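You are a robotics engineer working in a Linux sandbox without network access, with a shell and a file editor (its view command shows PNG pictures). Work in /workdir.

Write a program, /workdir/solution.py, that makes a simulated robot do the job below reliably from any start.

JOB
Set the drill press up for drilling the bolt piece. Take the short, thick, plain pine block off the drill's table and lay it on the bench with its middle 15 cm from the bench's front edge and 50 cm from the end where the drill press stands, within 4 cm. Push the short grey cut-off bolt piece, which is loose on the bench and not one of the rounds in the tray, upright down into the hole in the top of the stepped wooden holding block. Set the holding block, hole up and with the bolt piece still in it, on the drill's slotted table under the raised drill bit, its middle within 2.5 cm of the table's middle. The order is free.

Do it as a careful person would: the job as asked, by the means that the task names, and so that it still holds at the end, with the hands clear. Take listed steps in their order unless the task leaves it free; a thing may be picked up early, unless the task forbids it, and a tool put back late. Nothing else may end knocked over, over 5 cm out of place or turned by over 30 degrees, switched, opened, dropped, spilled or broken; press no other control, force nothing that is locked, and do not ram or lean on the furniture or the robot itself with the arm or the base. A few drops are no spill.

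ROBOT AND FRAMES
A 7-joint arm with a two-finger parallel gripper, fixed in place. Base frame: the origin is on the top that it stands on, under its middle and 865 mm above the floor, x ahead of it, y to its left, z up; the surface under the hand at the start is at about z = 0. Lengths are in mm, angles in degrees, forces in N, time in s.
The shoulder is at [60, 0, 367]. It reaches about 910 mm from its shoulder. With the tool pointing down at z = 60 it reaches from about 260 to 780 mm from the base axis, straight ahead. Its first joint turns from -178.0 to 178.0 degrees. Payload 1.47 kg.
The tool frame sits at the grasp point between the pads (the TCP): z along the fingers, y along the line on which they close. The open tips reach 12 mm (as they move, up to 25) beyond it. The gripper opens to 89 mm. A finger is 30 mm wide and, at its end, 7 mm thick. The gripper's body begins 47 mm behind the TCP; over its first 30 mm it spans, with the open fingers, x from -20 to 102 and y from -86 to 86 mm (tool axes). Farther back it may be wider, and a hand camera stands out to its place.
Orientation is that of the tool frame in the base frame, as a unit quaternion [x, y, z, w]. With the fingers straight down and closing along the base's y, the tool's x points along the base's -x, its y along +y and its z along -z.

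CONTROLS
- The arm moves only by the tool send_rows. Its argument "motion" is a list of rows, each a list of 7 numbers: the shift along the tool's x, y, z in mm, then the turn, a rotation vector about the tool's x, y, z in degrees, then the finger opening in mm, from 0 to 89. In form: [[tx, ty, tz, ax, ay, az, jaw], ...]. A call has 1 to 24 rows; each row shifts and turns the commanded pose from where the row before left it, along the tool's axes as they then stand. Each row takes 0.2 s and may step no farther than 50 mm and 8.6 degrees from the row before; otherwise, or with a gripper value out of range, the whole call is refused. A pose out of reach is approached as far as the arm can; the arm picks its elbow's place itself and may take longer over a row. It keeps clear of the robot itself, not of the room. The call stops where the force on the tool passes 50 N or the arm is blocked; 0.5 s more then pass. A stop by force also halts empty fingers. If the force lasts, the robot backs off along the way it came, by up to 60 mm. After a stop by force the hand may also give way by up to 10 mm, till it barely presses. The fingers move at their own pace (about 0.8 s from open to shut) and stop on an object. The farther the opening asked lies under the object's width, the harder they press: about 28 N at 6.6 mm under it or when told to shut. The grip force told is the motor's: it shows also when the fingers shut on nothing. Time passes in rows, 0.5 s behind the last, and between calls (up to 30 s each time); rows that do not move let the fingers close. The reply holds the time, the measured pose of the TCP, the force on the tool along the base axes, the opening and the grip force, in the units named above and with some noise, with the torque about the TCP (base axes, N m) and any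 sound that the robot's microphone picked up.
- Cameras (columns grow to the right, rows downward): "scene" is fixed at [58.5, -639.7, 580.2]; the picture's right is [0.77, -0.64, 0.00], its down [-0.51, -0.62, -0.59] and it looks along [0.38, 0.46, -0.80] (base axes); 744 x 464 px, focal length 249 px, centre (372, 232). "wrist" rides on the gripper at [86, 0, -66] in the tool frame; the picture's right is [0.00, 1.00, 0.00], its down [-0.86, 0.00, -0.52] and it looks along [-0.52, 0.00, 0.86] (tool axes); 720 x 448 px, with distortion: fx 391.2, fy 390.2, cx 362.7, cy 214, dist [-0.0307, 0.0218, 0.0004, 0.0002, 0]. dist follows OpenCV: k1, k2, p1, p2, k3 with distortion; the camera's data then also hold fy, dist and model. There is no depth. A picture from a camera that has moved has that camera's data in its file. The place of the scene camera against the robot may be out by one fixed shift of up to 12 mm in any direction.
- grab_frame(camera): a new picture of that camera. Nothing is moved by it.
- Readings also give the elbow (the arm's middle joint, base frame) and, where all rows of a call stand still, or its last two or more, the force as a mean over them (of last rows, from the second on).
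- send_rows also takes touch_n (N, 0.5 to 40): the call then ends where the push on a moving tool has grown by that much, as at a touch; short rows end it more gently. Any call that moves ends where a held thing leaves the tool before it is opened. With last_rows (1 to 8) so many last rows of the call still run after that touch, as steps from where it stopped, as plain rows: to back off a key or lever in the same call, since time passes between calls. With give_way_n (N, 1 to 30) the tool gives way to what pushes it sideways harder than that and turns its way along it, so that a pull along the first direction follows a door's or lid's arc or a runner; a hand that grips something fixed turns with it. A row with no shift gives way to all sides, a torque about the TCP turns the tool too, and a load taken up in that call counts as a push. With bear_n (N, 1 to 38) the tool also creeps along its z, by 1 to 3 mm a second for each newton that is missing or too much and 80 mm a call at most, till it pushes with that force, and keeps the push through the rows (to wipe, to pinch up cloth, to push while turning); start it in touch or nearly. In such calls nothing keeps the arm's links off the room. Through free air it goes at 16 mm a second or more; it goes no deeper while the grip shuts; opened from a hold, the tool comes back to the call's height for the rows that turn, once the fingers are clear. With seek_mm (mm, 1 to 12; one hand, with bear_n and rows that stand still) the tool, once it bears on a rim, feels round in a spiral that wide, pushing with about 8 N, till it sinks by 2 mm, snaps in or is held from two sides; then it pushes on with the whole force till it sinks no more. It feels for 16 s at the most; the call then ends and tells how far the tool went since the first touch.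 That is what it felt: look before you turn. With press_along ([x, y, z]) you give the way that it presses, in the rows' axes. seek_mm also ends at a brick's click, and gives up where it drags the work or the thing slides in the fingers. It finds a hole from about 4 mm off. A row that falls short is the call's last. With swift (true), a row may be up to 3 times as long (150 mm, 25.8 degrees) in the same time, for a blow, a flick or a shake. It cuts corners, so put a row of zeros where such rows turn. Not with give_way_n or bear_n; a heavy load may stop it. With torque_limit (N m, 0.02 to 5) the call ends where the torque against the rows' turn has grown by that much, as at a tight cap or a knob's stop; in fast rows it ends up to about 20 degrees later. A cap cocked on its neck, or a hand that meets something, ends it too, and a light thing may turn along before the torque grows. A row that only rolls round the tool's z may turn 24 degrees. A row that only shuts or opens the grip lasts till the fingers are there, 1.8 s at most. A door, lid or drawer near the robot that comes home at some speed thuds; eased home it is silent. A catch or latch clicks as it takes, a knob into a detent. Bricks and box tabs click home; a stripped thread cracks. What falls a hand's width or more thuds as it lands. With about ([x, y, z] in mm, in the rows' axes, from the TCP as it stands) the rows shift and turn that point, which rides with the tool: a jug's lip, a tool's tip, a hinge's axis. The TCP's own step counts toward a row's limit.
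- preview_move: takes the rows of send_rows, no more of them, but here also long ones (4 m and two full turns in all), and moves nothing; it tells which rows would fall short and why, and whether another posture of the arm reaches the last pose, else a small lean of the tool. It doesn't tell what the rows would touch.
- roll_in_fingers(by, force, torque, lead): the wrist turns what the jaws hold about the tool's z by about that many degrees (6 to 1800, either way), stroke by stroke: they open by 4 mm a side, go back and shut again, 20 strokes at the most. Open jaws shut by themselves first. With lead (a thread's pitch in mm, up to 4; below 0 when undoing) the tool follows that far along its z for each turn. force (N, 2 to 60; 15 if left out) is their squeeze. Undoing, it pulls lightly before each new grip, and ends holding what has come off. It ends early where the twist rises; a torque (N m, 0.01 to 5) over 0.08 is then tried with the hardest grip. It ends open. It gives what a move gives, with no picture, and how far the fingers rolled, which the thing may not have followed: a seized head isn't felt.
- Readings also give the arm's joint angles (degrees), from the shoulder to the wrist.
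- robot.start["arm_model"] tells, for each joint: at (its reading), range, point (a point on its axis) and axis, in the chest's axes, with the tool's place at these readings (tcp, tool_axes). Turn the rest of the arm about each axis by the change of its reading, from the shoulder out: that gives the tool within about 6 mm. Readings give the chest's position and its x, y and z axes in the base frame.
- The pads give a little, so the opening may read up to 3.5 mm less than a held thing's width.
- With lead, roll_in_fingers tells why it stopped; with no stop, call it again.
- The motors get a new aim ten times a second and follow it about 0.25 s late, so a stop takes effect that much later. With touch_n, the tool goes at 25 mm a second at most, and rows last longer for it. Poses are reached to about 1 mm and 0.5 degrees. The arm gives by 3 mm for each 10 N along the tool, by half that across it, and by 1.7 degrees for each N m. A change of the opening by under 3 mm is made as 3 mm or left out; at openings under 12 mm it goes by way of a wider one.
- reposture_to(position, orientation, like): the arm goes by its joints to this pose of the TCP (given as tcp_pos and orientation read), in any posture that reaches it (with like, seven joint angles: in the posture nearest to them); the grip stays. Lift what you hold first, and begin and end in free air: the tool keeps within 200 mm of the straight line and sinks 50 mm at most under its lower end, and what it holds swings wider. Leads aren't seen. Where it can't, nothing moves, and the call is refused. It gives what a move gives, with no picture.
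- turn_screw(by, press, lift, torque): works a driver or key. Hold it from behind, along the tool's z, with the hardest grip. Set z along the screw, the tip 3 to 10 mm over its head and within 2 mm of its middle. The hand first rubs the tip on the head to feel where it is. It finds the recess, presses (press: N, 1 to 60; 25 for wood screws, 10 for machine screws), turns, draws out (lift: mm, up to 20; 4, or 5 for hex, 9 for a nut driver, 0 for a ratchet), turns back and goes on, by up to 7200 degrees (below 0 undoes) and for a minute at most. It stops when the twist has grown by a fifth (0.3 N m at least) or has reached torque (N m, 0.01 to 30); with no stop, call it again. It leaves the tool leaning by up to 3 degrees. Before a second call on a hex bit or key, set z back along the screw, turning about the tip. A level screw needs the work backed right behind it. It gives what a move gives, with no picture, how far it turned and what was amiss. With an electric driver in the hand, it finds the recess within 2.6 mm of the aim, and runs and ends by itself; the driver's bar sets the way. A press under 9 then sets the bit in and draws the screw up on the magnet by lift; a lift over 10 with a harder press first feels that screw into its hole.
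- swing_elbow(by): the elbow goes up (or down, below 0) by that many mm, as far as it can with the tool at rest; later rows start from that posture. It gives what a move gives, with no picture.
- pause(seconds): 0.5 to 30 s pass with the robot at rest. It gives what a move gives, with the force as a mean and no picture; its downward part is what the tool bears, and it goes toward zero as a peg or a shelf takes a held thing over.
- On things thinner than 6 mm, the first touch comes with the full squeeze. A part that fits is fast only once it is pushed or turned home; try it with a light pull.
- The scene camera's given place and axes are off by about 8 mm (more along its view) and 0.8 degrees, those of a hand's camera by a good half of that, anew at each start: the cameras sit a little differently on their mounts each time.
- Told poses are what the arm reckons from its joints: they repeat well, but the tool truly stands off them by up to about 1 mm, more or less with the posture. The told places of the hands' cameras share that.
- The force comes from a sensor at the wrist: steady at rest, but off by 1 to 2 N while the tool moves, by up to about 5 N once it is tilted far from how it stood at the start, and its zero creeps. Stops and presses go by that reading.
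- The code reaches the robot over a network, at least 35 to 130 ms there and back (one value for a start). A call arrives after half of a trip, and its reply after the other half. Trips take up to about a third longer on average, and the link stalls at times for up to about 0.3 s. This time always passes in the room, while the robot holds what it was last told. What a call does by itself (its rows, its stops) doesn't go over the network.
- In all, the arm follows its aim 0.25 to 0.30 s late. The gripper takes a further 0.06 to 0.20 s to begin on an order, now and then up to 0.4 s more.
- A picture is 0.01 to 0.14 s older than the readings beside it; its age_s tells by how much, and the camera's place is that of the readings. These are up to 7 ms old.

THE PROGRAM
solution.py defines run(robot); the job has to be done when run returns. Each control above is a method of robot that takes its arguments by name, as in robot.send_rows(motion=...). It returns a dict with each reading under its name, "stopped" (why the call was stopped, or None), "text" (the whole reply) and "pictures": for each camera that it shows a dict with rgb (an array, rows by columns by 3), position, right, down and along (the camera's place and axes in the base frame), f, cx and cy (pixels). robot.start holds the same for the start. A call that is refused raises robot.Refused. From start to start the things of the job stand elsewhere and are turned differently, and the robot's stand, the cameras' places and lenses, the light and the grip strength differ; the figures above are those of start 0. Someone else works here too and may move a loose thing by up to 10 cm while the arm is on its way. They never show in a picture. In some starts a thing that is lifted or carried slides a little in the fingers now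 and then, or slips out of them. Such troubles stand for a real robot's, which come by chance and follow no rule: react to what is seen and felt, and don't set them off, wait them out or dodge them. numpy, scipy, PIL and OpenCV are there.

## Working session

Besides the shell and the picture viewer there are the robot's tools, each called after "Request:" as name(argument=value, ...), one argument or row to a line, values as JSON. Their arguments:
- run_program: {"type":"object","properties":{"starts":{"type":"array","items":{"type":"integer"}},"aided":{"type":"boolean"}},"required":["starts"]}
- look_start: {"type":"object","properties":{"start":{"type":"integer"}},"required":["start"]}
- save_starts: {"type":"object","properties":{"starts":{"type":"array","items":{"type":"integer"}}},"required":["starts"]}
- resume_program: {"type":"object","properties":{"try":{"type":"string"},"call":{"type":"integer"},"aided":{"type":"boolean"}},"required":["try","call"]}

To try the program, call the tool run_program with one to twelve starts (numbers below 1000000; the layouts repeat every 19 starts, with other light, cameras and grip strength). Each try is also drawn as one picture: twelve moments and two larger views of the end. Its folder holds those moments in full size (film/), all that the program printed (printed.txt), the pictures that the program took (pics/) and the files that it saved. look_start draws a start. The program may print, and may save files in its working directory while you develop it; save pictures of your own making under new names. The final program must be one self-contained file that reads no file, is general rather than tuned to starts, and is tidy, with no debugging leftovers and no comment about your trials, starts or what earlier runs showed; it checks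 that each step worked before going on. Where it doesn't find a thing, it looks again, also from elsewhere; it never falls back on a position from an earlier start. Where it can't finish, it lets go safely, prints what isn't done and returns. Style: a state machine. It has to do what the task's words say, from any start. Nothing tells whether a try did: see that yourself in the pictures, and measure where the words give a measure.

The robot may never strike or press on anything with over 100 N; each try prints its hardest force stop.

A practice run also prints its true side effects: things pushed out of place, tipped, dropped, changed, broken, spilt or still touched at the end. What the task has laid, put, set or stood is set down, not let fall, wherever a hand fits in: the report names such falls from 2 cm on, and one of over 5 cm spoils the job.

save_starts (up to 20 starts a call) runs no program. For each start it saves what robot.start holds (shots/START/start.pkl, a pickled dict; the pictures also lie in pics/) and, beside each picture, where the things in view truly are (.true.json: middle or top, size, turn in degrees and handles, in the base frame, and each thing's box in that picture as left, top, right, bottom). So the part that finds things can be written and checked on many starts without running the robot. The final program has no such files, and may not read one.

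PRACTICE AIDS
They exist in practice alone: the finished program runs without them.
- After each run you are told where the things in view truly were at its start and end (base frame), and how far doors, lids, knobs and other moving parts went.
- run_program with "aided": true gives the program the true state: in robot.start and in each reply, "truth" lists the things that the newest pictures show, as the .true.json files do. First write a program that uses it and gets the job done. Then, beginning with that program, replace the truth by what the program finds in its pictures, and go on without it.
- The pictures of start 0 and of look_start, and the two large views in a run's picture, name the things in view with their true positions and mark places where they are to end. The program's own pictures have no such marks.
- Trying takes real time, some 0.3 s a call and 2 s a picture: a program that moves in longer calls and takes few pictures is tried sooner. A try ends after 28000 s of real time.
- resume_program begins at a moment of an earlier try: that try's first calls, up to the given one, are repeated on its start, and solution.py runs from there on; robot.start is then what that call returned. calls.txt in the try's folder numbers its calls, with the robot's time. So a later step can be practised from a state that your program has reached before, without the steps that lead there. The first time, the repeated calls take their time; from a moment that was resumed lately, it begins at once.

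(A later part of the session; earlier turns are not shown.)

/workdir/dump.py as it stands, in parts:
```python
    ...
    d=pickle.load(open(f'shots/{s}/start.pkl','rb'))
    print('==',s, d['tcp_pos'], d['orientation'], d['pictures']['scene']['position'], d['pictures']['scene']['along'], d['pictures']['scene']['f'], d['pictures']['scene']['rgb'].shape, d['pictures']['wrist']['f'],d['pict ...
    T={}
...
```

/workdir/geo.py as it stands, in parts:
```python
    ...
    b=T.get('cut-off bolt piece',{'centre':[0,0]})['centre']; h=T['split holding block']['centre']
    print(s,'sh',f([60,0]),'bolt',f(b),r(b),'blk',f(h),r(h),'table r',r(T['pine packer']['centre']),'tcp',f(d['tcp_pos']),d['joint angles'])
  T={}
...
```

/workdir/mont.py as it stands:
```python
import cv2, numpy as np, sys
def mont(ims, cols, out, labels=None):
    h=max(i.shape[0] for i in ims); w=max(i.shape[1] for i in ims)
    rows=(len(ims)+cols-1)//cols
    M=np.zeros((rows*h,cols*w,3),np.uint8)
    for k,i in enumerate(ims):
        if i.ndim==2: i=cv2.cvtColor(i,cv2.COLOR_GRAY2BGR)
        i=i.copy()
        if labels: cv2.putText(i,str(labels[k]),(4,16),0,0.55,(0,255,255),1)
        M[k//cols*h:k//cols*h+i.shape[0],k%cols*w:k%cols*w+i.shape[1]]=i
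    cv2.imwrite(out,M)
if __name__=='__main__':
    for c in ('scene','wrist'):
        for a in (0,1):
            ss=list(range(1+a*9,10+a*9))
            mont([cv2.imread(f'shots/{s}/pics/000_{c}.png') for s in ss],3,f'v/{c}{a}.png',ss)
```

View /workdir/v/o.png

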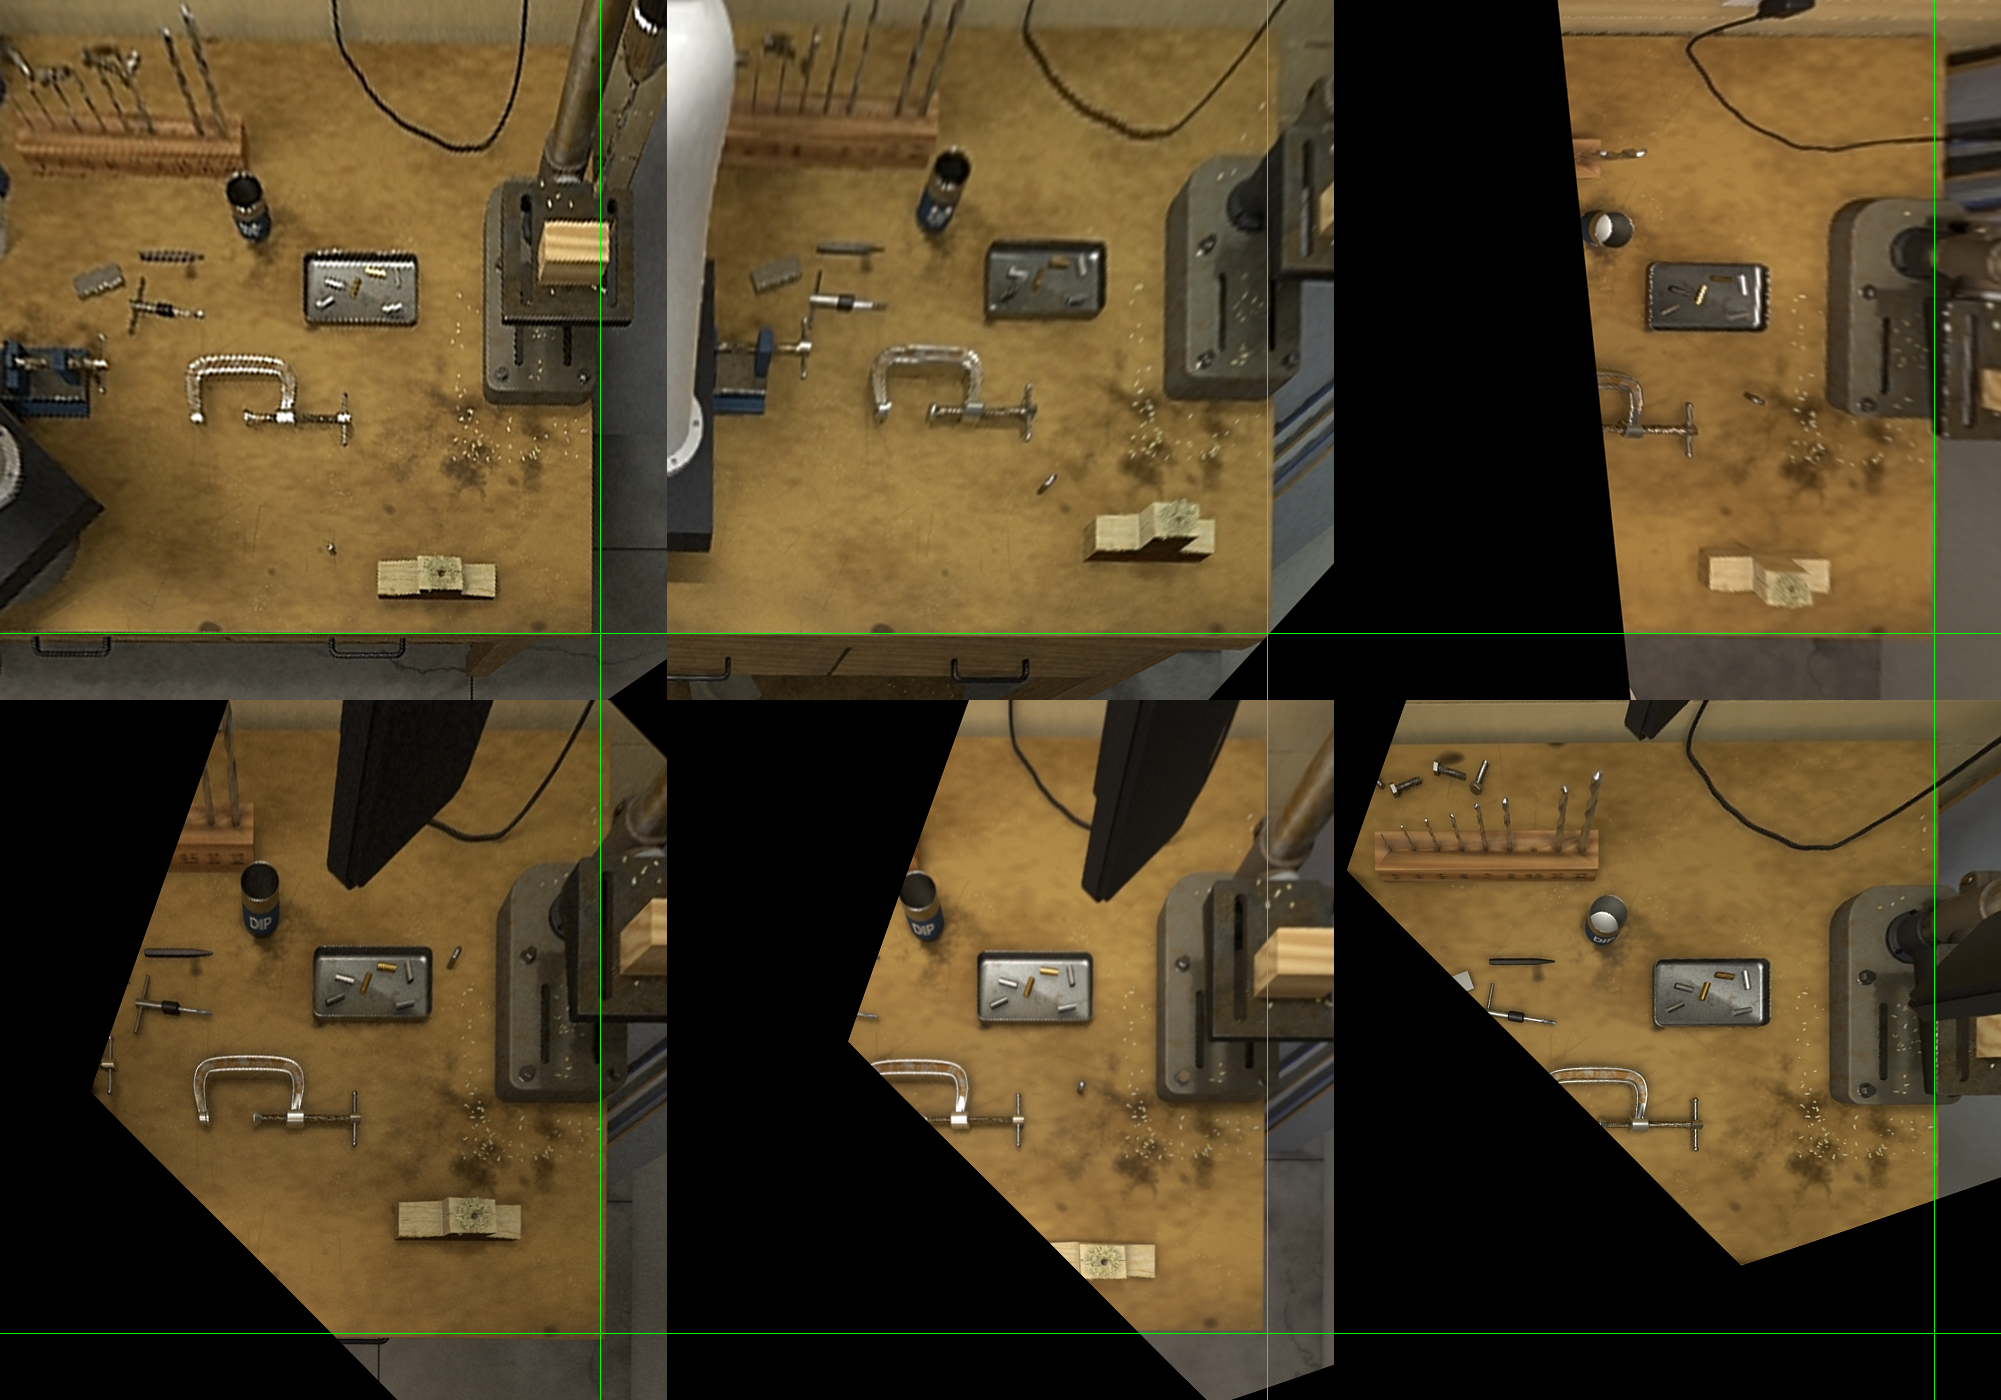

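```bash
cd /workdir; mkdir -p src; cat > src/explib.py <<'E'
import numpy as np, cv2, pickle
from scipy.spatial.transform import Rotation as Rot
from scipy.optimize import least_squares
def tool_axes(az, lean=0.0):
    a,l=np.radians([az,lean]); d=np.array([np.cos(a),np.sin(a),0]); Z=np.array([0,0,1.])
    z=np.sin(l)*d-np.cos(l)*Z; x=np.cos(l)*d+np.sin(l)*Z
    return np.column_stack([x,np.cross(z,x),z])
class Kin:
    def __init__(s,st):
        m=st['arm_model']; C=np.array(st['chest axes']).T; c=np.array(st['chest position'])
        s.q0=np.array(m['at']); s.lim=np.array(m['range'])
        s.pt=np.array(m['point'])@C.T+c; s.ax=np.array(m['axis'])@C.T
        s.ax/=np.linalg.norm(s.ax,axis=1)[:,None]
        s.p=C@m['tcp']+c; s.R=C@np.array(m['tool_axes']).T
    def fk(s,q):
        Rs=Rot.from_rotvec(s.ax*np.radians(np.array(q)-s.q0)[:,None]).as_matrix()
        R=np.eye(3); t=np.zeros(3); pts=[]
        for i in range(7):
            pts.append(R@s.pt[i]+t)
            t=t+R@(s.pt[i]-Rs[i]@s.pt[i]); R=R@Rs[i]
        return R@s.p+t,R@s.R,np.array(pts)
    def ik(s,p,R):
        az=np.degrees(np.arctan2(p[1]-s.pt[0][1],p[0]-s.pt[0][0]))
        xa=np.degrees(np.arctan2(R[0,1],-R[1,1]))
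        seed=np.array([az,0,0,90,0,60,np.clip((az-xa+180)%360-180,-170,170)])
        def f(q):
            P,Q,_=s.fk(q)
            return np.r_[P-p,300*Rot.from_matrix(Q@R.T).as_rotvec(),0.02*q[2],0.005*q[4]]
        r=least_squares(f,seed,bounds=(s.lim[:,0],s.lim[:,1]))
        return r.x,np.linalg.norm(r.fun[:6])
class Arm:
    def __init__(s,robot):
        s.r=robot; s.kin=Kin(robot.start) if 'arm_model' in robot.start else None; s.jaw=89; s.take(robot.start); s.log=[]
    def take(s,d):
        s.d=d; s.p=np.array(d['tcp_pos'],float); s.R=Rot.from_quat(d['orientation']).as_matrix(); return d
    def show(s,tag=''):
        d=s.d; print(tag,d['t'],d['tcp_pos'],'F',d['force'],'T',d['wrist_torque'],'gap',d['finger_gap'],d['grasp_force'],'q',d['joint angles'],d['stopped'])
    def go(s,p,R=None,step=40,turn=8,**kw):
        R=s.R if R is None else R; p=np.array(p,float)
        rv=Rot.from_matrix(s.R.T@R).as_rotvec(); d=p-s.p
        n=max(1,int(np.ceil(max(np.linalg.norm(d)/step,np.degrees(np.linalg.norm(rv))/turn))))
        rows=[]; Q=s.R
        for i in range(n):
            rows.append([*map(float,Q.T@d/n),*map(float,np.degrees(rv)/n),float(s.jaw)]); Q=Q@Rot.from_rotvec(rv/n).as_matrix()
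        for i in range(0,n,24):
            d=s.take(s.r.send_rows(motion=rows[i:i+24],**kw))
            if d['stopped']: break
        s.show('go err %.1f %.2f'%(np.linalg.norm(s.p-p),np.degrees(Rot.from_matrix(s.R.T@R).magnitude())))
        return d
    def grip(s,j):
        s.jaw=j; d=s.take(s.r.send_rows(motion=[[0,0,0,0,0,0,j]])); s.show('grip'); return d
    def repose(s,p,R):
        q,e=s.kin.ik(np.array(p,float),R)
        d=s.take(s.r.reposture_to(position=list(map(float,p)),orientation=Rot.from_matrix(R).as_quat().tolist(),like=q.tolist())); s.show('repose %s'%np.round(q)); return d
    def pic(s,tag,cam='wrist'):
        d=s.r.grab_frame(camera=cam); s.log.append((tag,d,s.d)); return d
    def save(s): pickle.dump(s.log,open('log.pkl','wb'))
E
cat > src/exp1.py <<'E'
def run(robot):
    A=Arm(robot); T={t['name']:t for t in robot.start['truth']}
    t=T['pine packer']; yaw=t['yaw']; a=np.radians(yaw); u=np.array([np.cos(a),np.sin(a),0]); v=np.array([-u[1],u[0],0]); Z=np.array([0,0,1.])
    o=np.array(t['centre'])+80*u-430*v; o[2]=0
    B=lambda a,b,c:o+a*u+b*v+c*Z
    sh=np.array([60,0,0.])
    try:
        A.repose(sh+400*u+400*Z,tool_axes(yaw,35)); print(A.d['text']); print(A.d.keys())
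        d=A.pic('s0'); print(d['text']); print(d.keys()); A.pic('sc','scene')
        A.go(B(-420,420,350),tool_axes(yaw+20,35)); print(A.d['text'], A.d['pictures'].keys()); A.pic('s1')
        A.go(B(-420,420,350),tool_axes(yaw+10,110)); A.pic('up');A.pic('sc','scene')
        A.go(B(-520,420,400),tool_axes(yaw+50,130)); A.pic('up2')
        A.go(B(-420,420,350),tool_axes(yaw,45))
        A.go(B(-260,430,230),tool_axes(yaw,55)); A.pic('t0');A.pic('sc','scene')
        A.go(B(-190,430,190),tool_axes(yaw,55)); A.pic('t1');A.pic('sc','scene')
        A.go(B(-350,400,230),tool_axes(yaw,45))
        h=np.array(T['split holding block']['centre']); h[2]=0
        A.go(h+130*Z,tool_axes(yaw,31)); A.pic('h0')
        A.go(h+100*Z,tool_axes(yaw,0)); A.pic('h1');A.pic('sc','scene')
        A.go(h+100*Z,tool_axes(yaw+90,0)); A.pic('h2');A.pic('sc','scene')
        A.go(h+100*Z,tool_axes(yaw,0))
        A.go(h+100*Z,tool_axes(yaw-90,0)); A.pic('h3')
        b=np.array(T['cut-off bolt piece']['centre']); b[2]=0
        A.go(b+130*Z,tool_axes(yaw,31)); A.pic('b0')
        A.go(b+80*Z,tool_axes(yaw,0)); A.pic('b1')
        A.grip(40); A.go(b+50*Z,tool_axes(yaw,0)); A.pic('b2')
        A.go(b+150*Z,tool_axes(yaw,0)); A.grip(0); A.pic('shut')
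    finally: A.save()
E
cat src/explib.py src/exp1.py > solution.py
```

```text
(no output)
```

Request:
run_program(
  starts=[5],
  aided=true,
)

```text
start 5: the program ran to its end; ended at 30 s after 39 calls; force stops 0; side effects: none; picture: runs/002_start5/film.png
truly, at the start (base frame, mm): pine packer middle [764.0, -367.0, 151.0], turned -45.0 degrees; workbench top [184.0, 240.0, 0.0], turned -45.0 degrees; cut-off bolt piece middle [530.0, -147.0, 14.0], turned 165.0 degrees; holding block bore top [435.0, -385.0, 23.0], turned -45.0 degrees; split holding block middle [432.0, -381.0, 23.0], turned -45.0 degrees; top of the drill table top [778.0, -353.0, 135.0], turned -45.0 degrees; quill lock lever middle [716.0, -348.0, 407.0], turned to 90.0 degrees (shut 0.0, open 90.0); start button middle [733.0, -394.0, 424.0], slid to -0.0 (shut 0.0, open 4.0); clamp screw middle [443.0, -209.0, 13.0], turned to -0.0 degrees (shut -6120.0, open 10440.0); clamp pad middle [376.0, -142.0, 12.0], slid to 0.0 (shut -34.0, open 58.0); speed dial middle [742.0, -413.0, 454.0], turned to -0.0 degrees (shut 0.0, open 220.0); stop button middle [762.0, -419.0, 424.0], slid to -0.0 (shut 0.0, open 4.0); rusty screw clamp middle [394.0, -108.0, 12.0], turned -45.0 degrees; chuck collar middle [787.0, -360.0, 350.0], turned to -0.0 degrees (shut 0.0, open 360.0); chuck sleeve middle [787.0, -360.0, 326.0], turned to 0.0 degrees (shut -290.0, open 700.0); 9.5 mm drill bit middle [787.0, -360.0, 260.0], turned -45.0 degrees
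truly, at the end (base frame, mm): pine packer middle [764.0, -367.0, 151.0], turned -45.0 degrees; workbench top [184.0, 240.0, 0.0], turned -45.0 degrees; cut-off bolt piece middle [530.0, -147.0, 14.0], turned 165.0 degrees; holding block bore top [435.0, -385.0, 23.0], turned -45.0 degrees; split holding block middle [432.0, -381.0, 23.0], turned -45.0 degrees; top of the drill table top [778.0, -353.0, 135.0], turned -45.0 degrees; steel round middle [578.0, -97.0, 9.0], turned 70.0 degrees; steel round middle [608.0, -86.0, 9.0], turned 30.0 degrees; brass round middle [625.0, -112.0, 9.0], turned 115.0 degrees; clamp screw middle [443.0, -209.0, 13.0], turned to -0.0 degrees (shut -6120.0, open 10440.0); stock tray middle [629.0, -120.0, 8.0], turned -45.0 degrees; aluminium round middle [644.0, -173.0, 9.0], turned 57.0 degrees; rusty screw clamp middle [394.0, -108.0, 12.0], turned -45.0 degrees; brass round middle [663.0, -117.0, 9.0], turned 37.0 degrees; aluminium round middle [681.0, -144.0, 9.0], turned 145.0 degrees; clamp pad middle [376.0, -142.0, 12.0], slid to 0.0 (shut -34.0, open 58.0)
truly, parts that move: quill lock lever turns from 0 (shut) to 90 (open) degrees: 90 at the start, 90 to 90 on the way, 90 at the end; start button slides from 0 (shut) to 4 (open) mm: -0 at the start, -0 to -0 on the way, -0 at the end; clamp screw turns from -6120 (shut) to 10440 (open) degrees: -0 at the start, -0 to -0 on the way, -0 at the end; clamp pad slides from -34 (shut) to 58 (open) mm: 0 at the start, 0 to 0 on the way, 0 at the end; speed dial turns from 0 (shut) to 220 (open) degrees: -0 at the start, -0 to -0 on the way, -0 at the end; stop button slides from 0 (shut) to 4 (open) mm: -0 at the start, -0 to -0 on the way, -0 at the end; chuck collar turns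 from 0 (shut) to 360 (open) degrees: -0 at the start, -0 to -0 on the way, -0 at the end; chuck sleeve turns from -290 (shut) to 700 (open) degrees: 0 at the start, 0 to 0 on the way, 0 at the end
72.6, 124.9, 149.7, 56.8, -76.2, 47.9] None
go err 0.9 0.30 10.0 [445.9, -62.3, 400.6] F [-0.4, 1.2, 1.3] T [0.09, 0.16, -0.14] gap 88.8 0.0 q [-122.1, -111.4, 114.7, 155.5, 72.7, -94.5, 107.1] None
go err 99.8 85.72 11.0 [453.4, -70.8, 395.1] F [-0.6, 1.4, 1.2] T [0.08, 0.19, -0.16] gap 88.8 0.0 q [-118.7, -109.8, 113.0, 161.8, 60.2, -92.0, 109.9] None
go err 2.2 0.35 13.6 [635.2, -241.2, 229.3] F [-0.5, 0.1, 0.1] T [0.01, -0.04, 0.02] gap 88.8 0.0 q [-138.2, -63.6, 99.1, 121.7, -53.8, -29.0, 110.8] None
go err 1.2 0.58 14.8 [687.1, -288.9, 190.7] F [-0.2, 0.5, 0.8] T [0.03, 0.02, -0.01] gap 88.8 0.0 q [-154.5, -65.8, 110.1, 104.6, -53.8, -24.4, 110.9] None
go err 2.2 0.41 16.5 [550.4, -198.2, 228.7] F [0.2, 0.2, 0.2] T [0.0, 0.04, -0.04] gap 88.8 0.2 q [-127.3, -46.4, 93.5, 135.3, -71.9, -25.1, 112.7] None
go err 1.8 0.32 18.4 [430.6, -380.3, 130.9] F [-0.2, 0.3, -0.1] T [-0.03, -0.04, 0.0] gap 88.8 0.0 q [-175.2, -63.4, 106.5, 122.8, -70.4, -54.2, 95.7] None
go err 23.2 23.95 19.5 [431.6, -380.7, 123.2] F [0.1, 0.3, 0.0] T [-0.03, 0.01, -0.02] gap 88.8 0.0 q [-175.4, -88.7, 91.4, 110.9, -69.5, -76.9, 116.1] None
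go err 23.5 92.06 20.4 [432.0, -379.7, 123.5] F [0.1, 0.7, -0.1] T [-0.07, 0.01, -0.03] gap 88.8 0.2 q [-175.4, -88.6, 91.5, 111.0, -69.3, -77.1, 115.4] None
go err 23.7 23.91 21.3 [431.9, -379.7, 123.7] F [0.0, 0.4, 0.1] T [-0.04, 0.0, -0.02] gap 88.8 0.1 q [-175.3, -88.6, 91.5, 111.0, -69.4, -77.1, 115.4] None
go err 20.2 81.55 22.2 [432.6, -377.9, 120.0] F [0.0, 0.3, 0.1] T [-0.02, 0.0, -0.02] gap 88.8 0.1 q [-175.2, -85.1, 93.4, 108.4, -75.9, -72.5, 129.1] None
go err 1.2 0.15 24.3 [529.1, -147.5, 130.7] F [0.0, 0.6, -0.1] T [-0.07, -0.02, -0.02] gap 88.8 0.0 q [-130.5, -87.1, 90.1, 126.1, -74.6, -62.3, 144.0] None
go err 1.1 0.18 25.7 [531.0, -147.1, 79.6] F [0.2, 0.2, 0.4] T [-0.02, 0.04, 0.0] gap 88.8 0.0 q [-158.5, -86.3, 99.7, 87.5, -94.3, -80.5, 159.6] None
grip 26.9 [530.7, -147.1, 79.7] F [0.0, 0.2, 0.2] T [-0.02, 0.0, 0.01] gap 39.9 0.0 q [-158.4, -86.2, 99.7, 87.7, -94.2, -80.5, 159.5] None
go err 0.6 0.16 27.7 [529.6, -147.4, 50.1] F [0.0, -0.1, 0.1] T [0.02, 0.01, 0.01] gap 39.9 0.1 q [-158.9, -88.5, 101.8, 87.1, -92.2, -78.3, 159.3] None
go err 0.8 0.26 28.9 [529.6, -146.3, 149.8] F [0.3, 0.3, -0.4] T [-0.04, 0.04, 0.0] gap 39.9 0.0 q [-157.6, -78.5, 96.8, 88.5, -101.5, -83.5, 160.2] None
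grip 30.3 [530.0, -146.5, 150.1] F [0.2, 0.2, 0.1] T [-0.01, 0.03, 0.0] gap 0.0 19.0 q [-157.6, -78.5, 96.8, 88.4, -101.5, -83.6, 160.2] None
```

```bash
cd /workdir; ls runs/002_start5 runs/002_start5/pics; head -50 runs/002_start5/printed.txt | cut -c1-300; head -8 runs/002_start5/calls.txt | cut -c1-300
```

```text
runs/002_start5:
calls.txt
film
film.png
log.pkl
pics
printed.txt
solution.py

runs/002_start5/pics:
000_scene.json
000_scene.png
000_wrist.json
000_wrist.png
002_wrist.json
002_wrist.png
003_scene.json
003_scene.png
005_wrist.json
005_wrist.png
007_wrist.json
007_wrist.png
008_scene.json
008_scene.png
010_wrist.json
010_wrist.png
014_wrist.json
014_wrist.png
015_scene.json
015_scene.png
017_wrist.json
017_wrist.png
018_scene.json
018_scene.png
021_wrist.json
021_wrist.png
023_wrist.json
023_wrist.png
024_scene.json
024_scene.png
026_wrist.json
026_wrist.png
027_scene.json
027_scene.png
030_wrist.json
030_wrist.png
032_wrist.json
032_wrist.png
035_wrist.json
035_wrist.png
038_wrist.json
038_wrist.png
041_wrist.json
041_wrist.png
repose [-45. -40.  -0. 154.   0.  31.  -0.] 3.6 [342.4, -282.6, 399.4] F [-0.2, 0.1, 0.3] T [0.0, -0.02, 0.0] gap 88.8 0.1 q [-44.4, -40.1, -0.6, 153.8, -1.2, 31.4, 0.9] None
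t: 3.6
tcp_pos: [342.4, -282.6, 399.4]
orientation: [0.881, -0.366, 0.276, 0.116]
force: [-0.2, 0.1, 0.3]
wrist_torque: [0.0, -0.02, 0.0]
finger_gap: 88.8
grasp_force: 0.1
joint angles: [-44.4, -40.1, -0.6, 153.8, -1.2, 31.4, 0.9]
elbow: [-47.2, 103.9, 625.1]
chest position: [0.2, -0.1, 366.9]
chest axes: [[1.0, 0.0, 0.0], [0.0, 1.0, 0.0], [0.0, 0.0, 1.0]]
dict_keys(['stopped', 'text', 't', 'tcp_pos', 'orientation', 'force', 'wrist_torque', 'finger_gap', 'grasp_force', 'joint angles', 'elbow', 'chest position', 'chest axes', 'truth', 'pictures'])
taken
dict_keys(['stopped', 'text', 'taken', 'truth', 'pictures'])
go err 1.7 0.49 5.5 [517.1, -132.7, 351.3] F [-0.4, 0.5, 0.0] T [-0.06, -0.08, -0.03] gap 88.8 0.1 q [-33.2, -19.6, 18.2, 147.0, -1.0, 16.9, 11.6] None
t: 5.5
tcp_pos: [517.1, -132.7, 351.3]
orientation: [0.93, -0.205, 0.297, 0.067]
force: [-0.4, 0.5, 0.0]
wrist_torque: [-0.06, -0.08, -0.03]
finger_gap: 88.8
grasp_force: 0.1
joint angles: [-33.2, -19.6, 18.2, 147.0, -1.0, 16.9, 11.6]
elbow: [26.1, 42.0, 659.8]
joints allow a turn about the tool's z of: [210.0, -230.0]
chest position: [0.2, -0.1, 366.9]
chest axes: [[1.0, 0.0, 0.0], [0.0, 1.0, 0.0], [0.0, 0.0, 1.0]] dict_keys([])
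go err 0.8 0.20 8.1 [516.0, -134.2, 349.8] F [-0.9, 1.0, 0.4] T [0.07, 0.05, -0.04] gap 88.8 0.0 q [-122.5, -72.6, 124.9, 149.7, 56.8, -76.2, 47.9] None
go err 0.9 0.30 10.0 [445.9, -62.3, 400.6] F [-0.4, 1.2, 1.3] T [0.09, 0.16, -0.14] gap 88.8 0.0 q [-122.1, -111.4, 114.7, 155.5, 72.7, -94.5, 107.1] None
go err 99.8 85.72 11.0 [453.4, -70.8, 395.1] F [-0.6, 1.4, 1.2] T [0.08, 0.19, -0.16] gap 88.8 0.0 q [-118.7, -109.8, 113.0, 161.8, 60.2, -92.0, 109.9] None
go err 2.2 0.35 13.6 [635.2, -241.2, 229.3] F [-0.5, 0.1, 0.1] T [0.01, -0.04, 0.02] gap 88.8 0.0 q [-138.2, -63.6, 99.1, 121.7, -53.8, -29.0, 110.8] None
go err 1.2 0.58 14.8 [687.1, -288.9, 190.7] F [-0.2, 0.5, 0.8] T [0.03, 0.02, -0.01] gap 88.8 0.0 q [-154.5, -65.8, 110.1, 104.6, -53.8, -24.4, 110.9] None
go err 2.2 0.41 16.5 [550.4, -198.2, 228.7] F [0.2, 0.2, 0.2] T [0.0, 0.04, -0.04] gap 88.8 0.2 q [-127.3, -46.4, 93.5, 135.3, -71.9, -25.1, 112.7] None
go err 1.8 0.32 18.4 [430.6, -380.3, 130.9] F [-0.2, 0.3, -0.1] T [-0.03, -0.04, 0.0] gap 88.8 0.0 q [-175.2, -63.4, 106.5, 122.8, -70.4, -54.2, 95.7] None
go err 23.2 23.95 19.5 [431.6, -380.7, 123.2] F [0.1, 0.3, 0.0] T [-0.03, 0.01, -0.02] gap 88.8 0.0 q [-175.4, -88.7, 91.4, 110.9, -69.5, -76.9, 116.1] None
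go err 23.5 92.06 20.4 [432.0, -379.7, 123.5] F [0.1, 0.7, -0.1] T [-0.07, 0.01, -0.03] gap 88.8 0.2 q [-175.4, -88.6, 91.5, 111.0, -69.3, -77.1, 115.4] None
go err 23.7 23.91 21.3 [431.9, -379.7, 123.7] F [0.0, 0.4, 0.1] T [-0.04, 0.0, -0.02] gap 88.8 0.1 q [-175.3, -88.6, 91.5, 111.0, -69.4, -77.1, 115.4] None
go err 20.2 81.55 22.2 [432.6, -377.9, 120.0] F [0.0, 0.3, 0.1] T [-0.02, 0.0, -0.02] gap 88.8 0.1 q [-175.2, -85.1, 93.4, 108.4, -75.9, -72.5, 129.1] None
go err 1.2 0.15 24.3 [529.1, -147.5, 130.7] F [0.0, 0.6, -0.1] T [-0.07, -0.02, -0.02] gap 88.8 0.0 q [-130.5, -87.1, 90.1, 126.1, -74.6, -62.3, 144.0] None
go err 1.1 0.18 25.7 [531.0, -147.1, 79.6] F [0.2, 0.2, 0.4] T [-0.02, 0.04, 0.0] gap 88.8 0.0 q [-158.5, -86.3, 99.7, 87.5, -94.3, -80.5, 159.6] None
grip 26.9 [530.7, -147.1, 79.7] F [0.0, 0.2, 0.2] T [-0.02, 0.0, 0.01] gap 39.9 0.0 q [-158.4, -86.2, 99.7, 87.7, -94.2, -80.5, 159.5] None
go err 0.6 0.16 27.7 [529.6, -147.4, 50.1] F [0.0, -0.1, 0.1] T [0.02, 0.01, 0.01] gap 39.9 0.1 q [-158.9, -88.5, 101.8, 87.1, -92.2, -78.3, 159.3] None
go err 0.8 0.26 28.9 [529.6, -146.3, 149.8] F [0.3, 0.3, -0.4] T [-0.04, 0.04, 0.0] gap 39.9 0.0 q [-157.6, -78.5, 96.8, 88.5, -101.5, -83.5, 160.2] None
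grip 30.3 [530.0, -146.5, 150.1] F [0.2, 0.2, 0.1] T [-0.01, 0.03, 0.0] gap 0.0 19.0 q [-157.6, -78.5, 96.8, 88.4, -101.5, -83.6, 160.2] None
1 3.6 s reposture_to
2 3.6 s grab_frame
3 3.7 s grab_frame
4 5.5 s send_rows
5 5.5 s grab_frame
6 8.1 s send_rows
7 8.1 s grab_frame
8 8.2 s grab_frame
```

View /workdir/runs/002_start5/film.png

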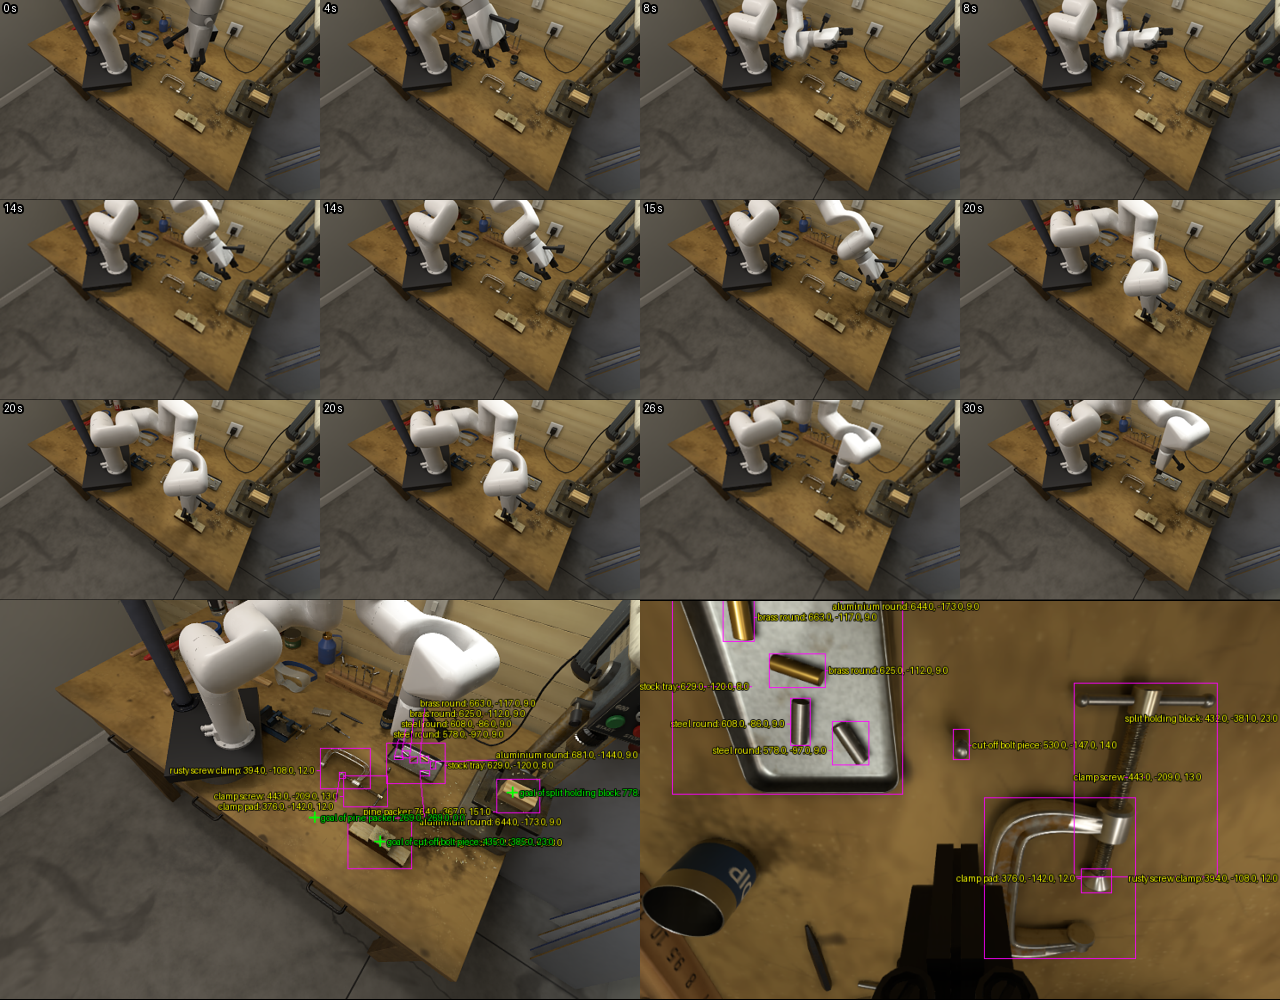

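```bash
cd /workdir; cat > showlog.py <<'E'
import pickle,sys,numpy as np
from mont import mont
L=pickle.load(open(sys.argv[1]+'/log.pkl','rb')); tags=sys.argv[2:]
ims=[];lab=[]
for tag,d,st in L:
    if tag in tags:
        p=list(d['pictures'].values())[0]; ims.append(np.ascontiguousarray(p['rgb'][...,::-1])); lab.append(tag)
mont(ims,3 if len(ims)>4 else 2,'v/l.png',lab)
E
python3 showlog.py runs/002_start5 s0 s1 up up2 t0 t1 h0 b0 b2
```

```text
(no output)
```

View /workdir/v/l.png

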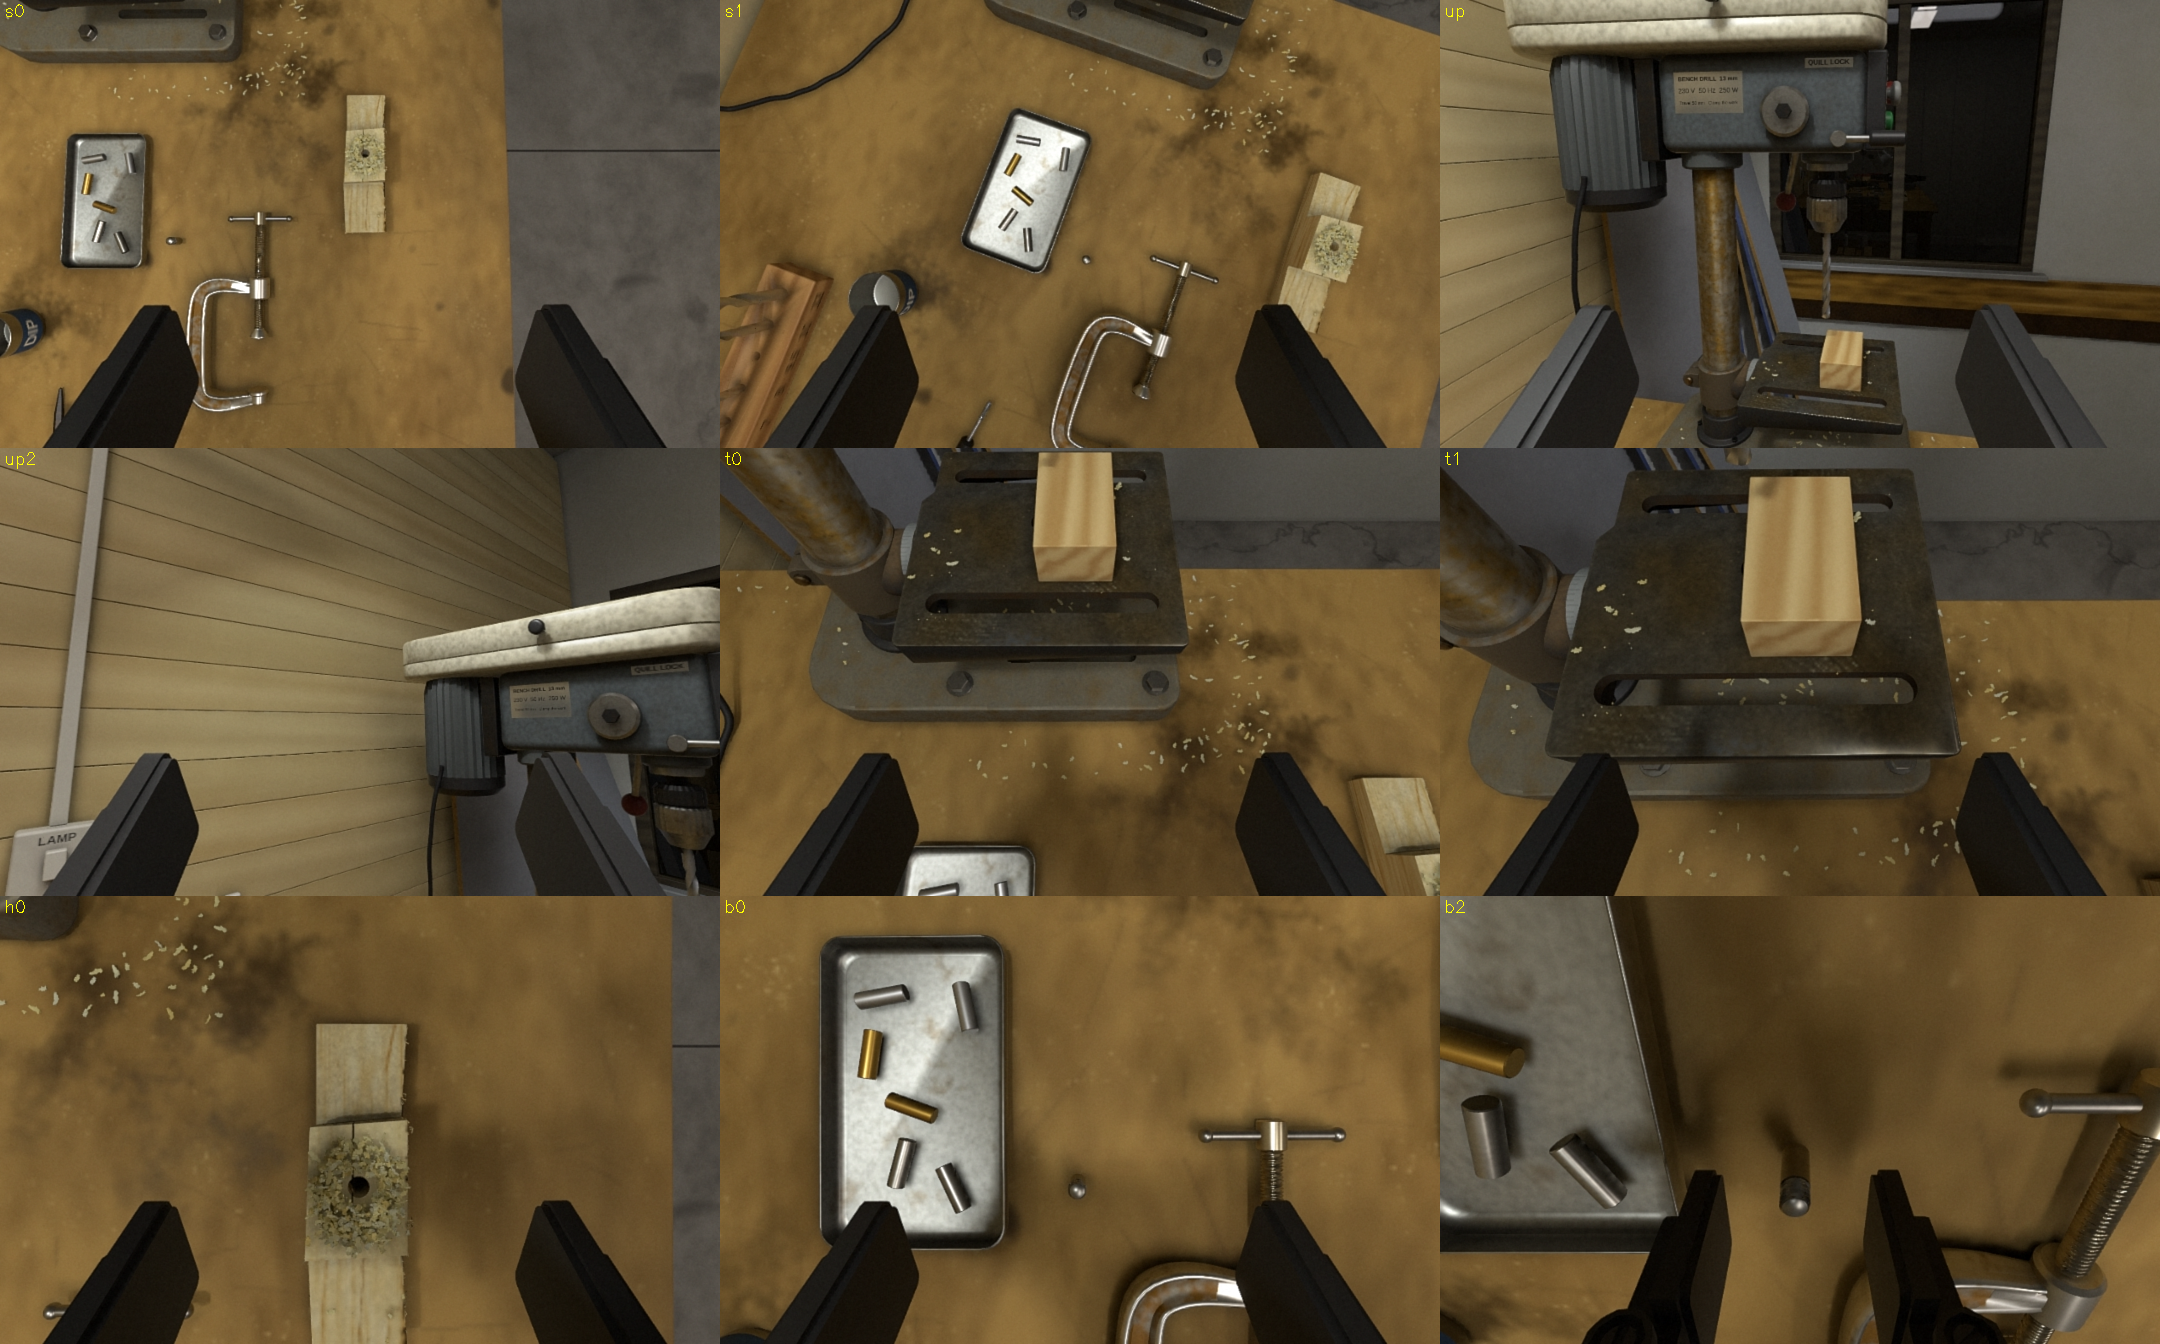

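```bash
cd /workdir; ls . runs src; cat > z.py <<'E'
import pickle,sys,numpy as np,cv2
from mont import mont
L=pickle.load(open('runs/002_start5/log.pkl','rb'))
D={t:list(d['pictures'].values())[0]['rgb'][...,::-1] for t,d,s in L}
c=lambda t,x,y,w,h,k:cv2.resize(D[t][y:y+h,x:x+w],None,fx=k,fy=k,interpolation=cv2.INTER_CUBIC)
mont([c('h0',280,200,160,180,3),c('b2',280,200,160,180,3),c('h1',230,120,240,270,2)],3,'v/z.png')
E
python3 z.py
```

```text
.:
dump.py
geo.py
mont.py
orth.py
pics
runs
shots
showlog.py
solution.py
src
start0
v

runs:
002_start5

src:
exp1.py
explib.py
```

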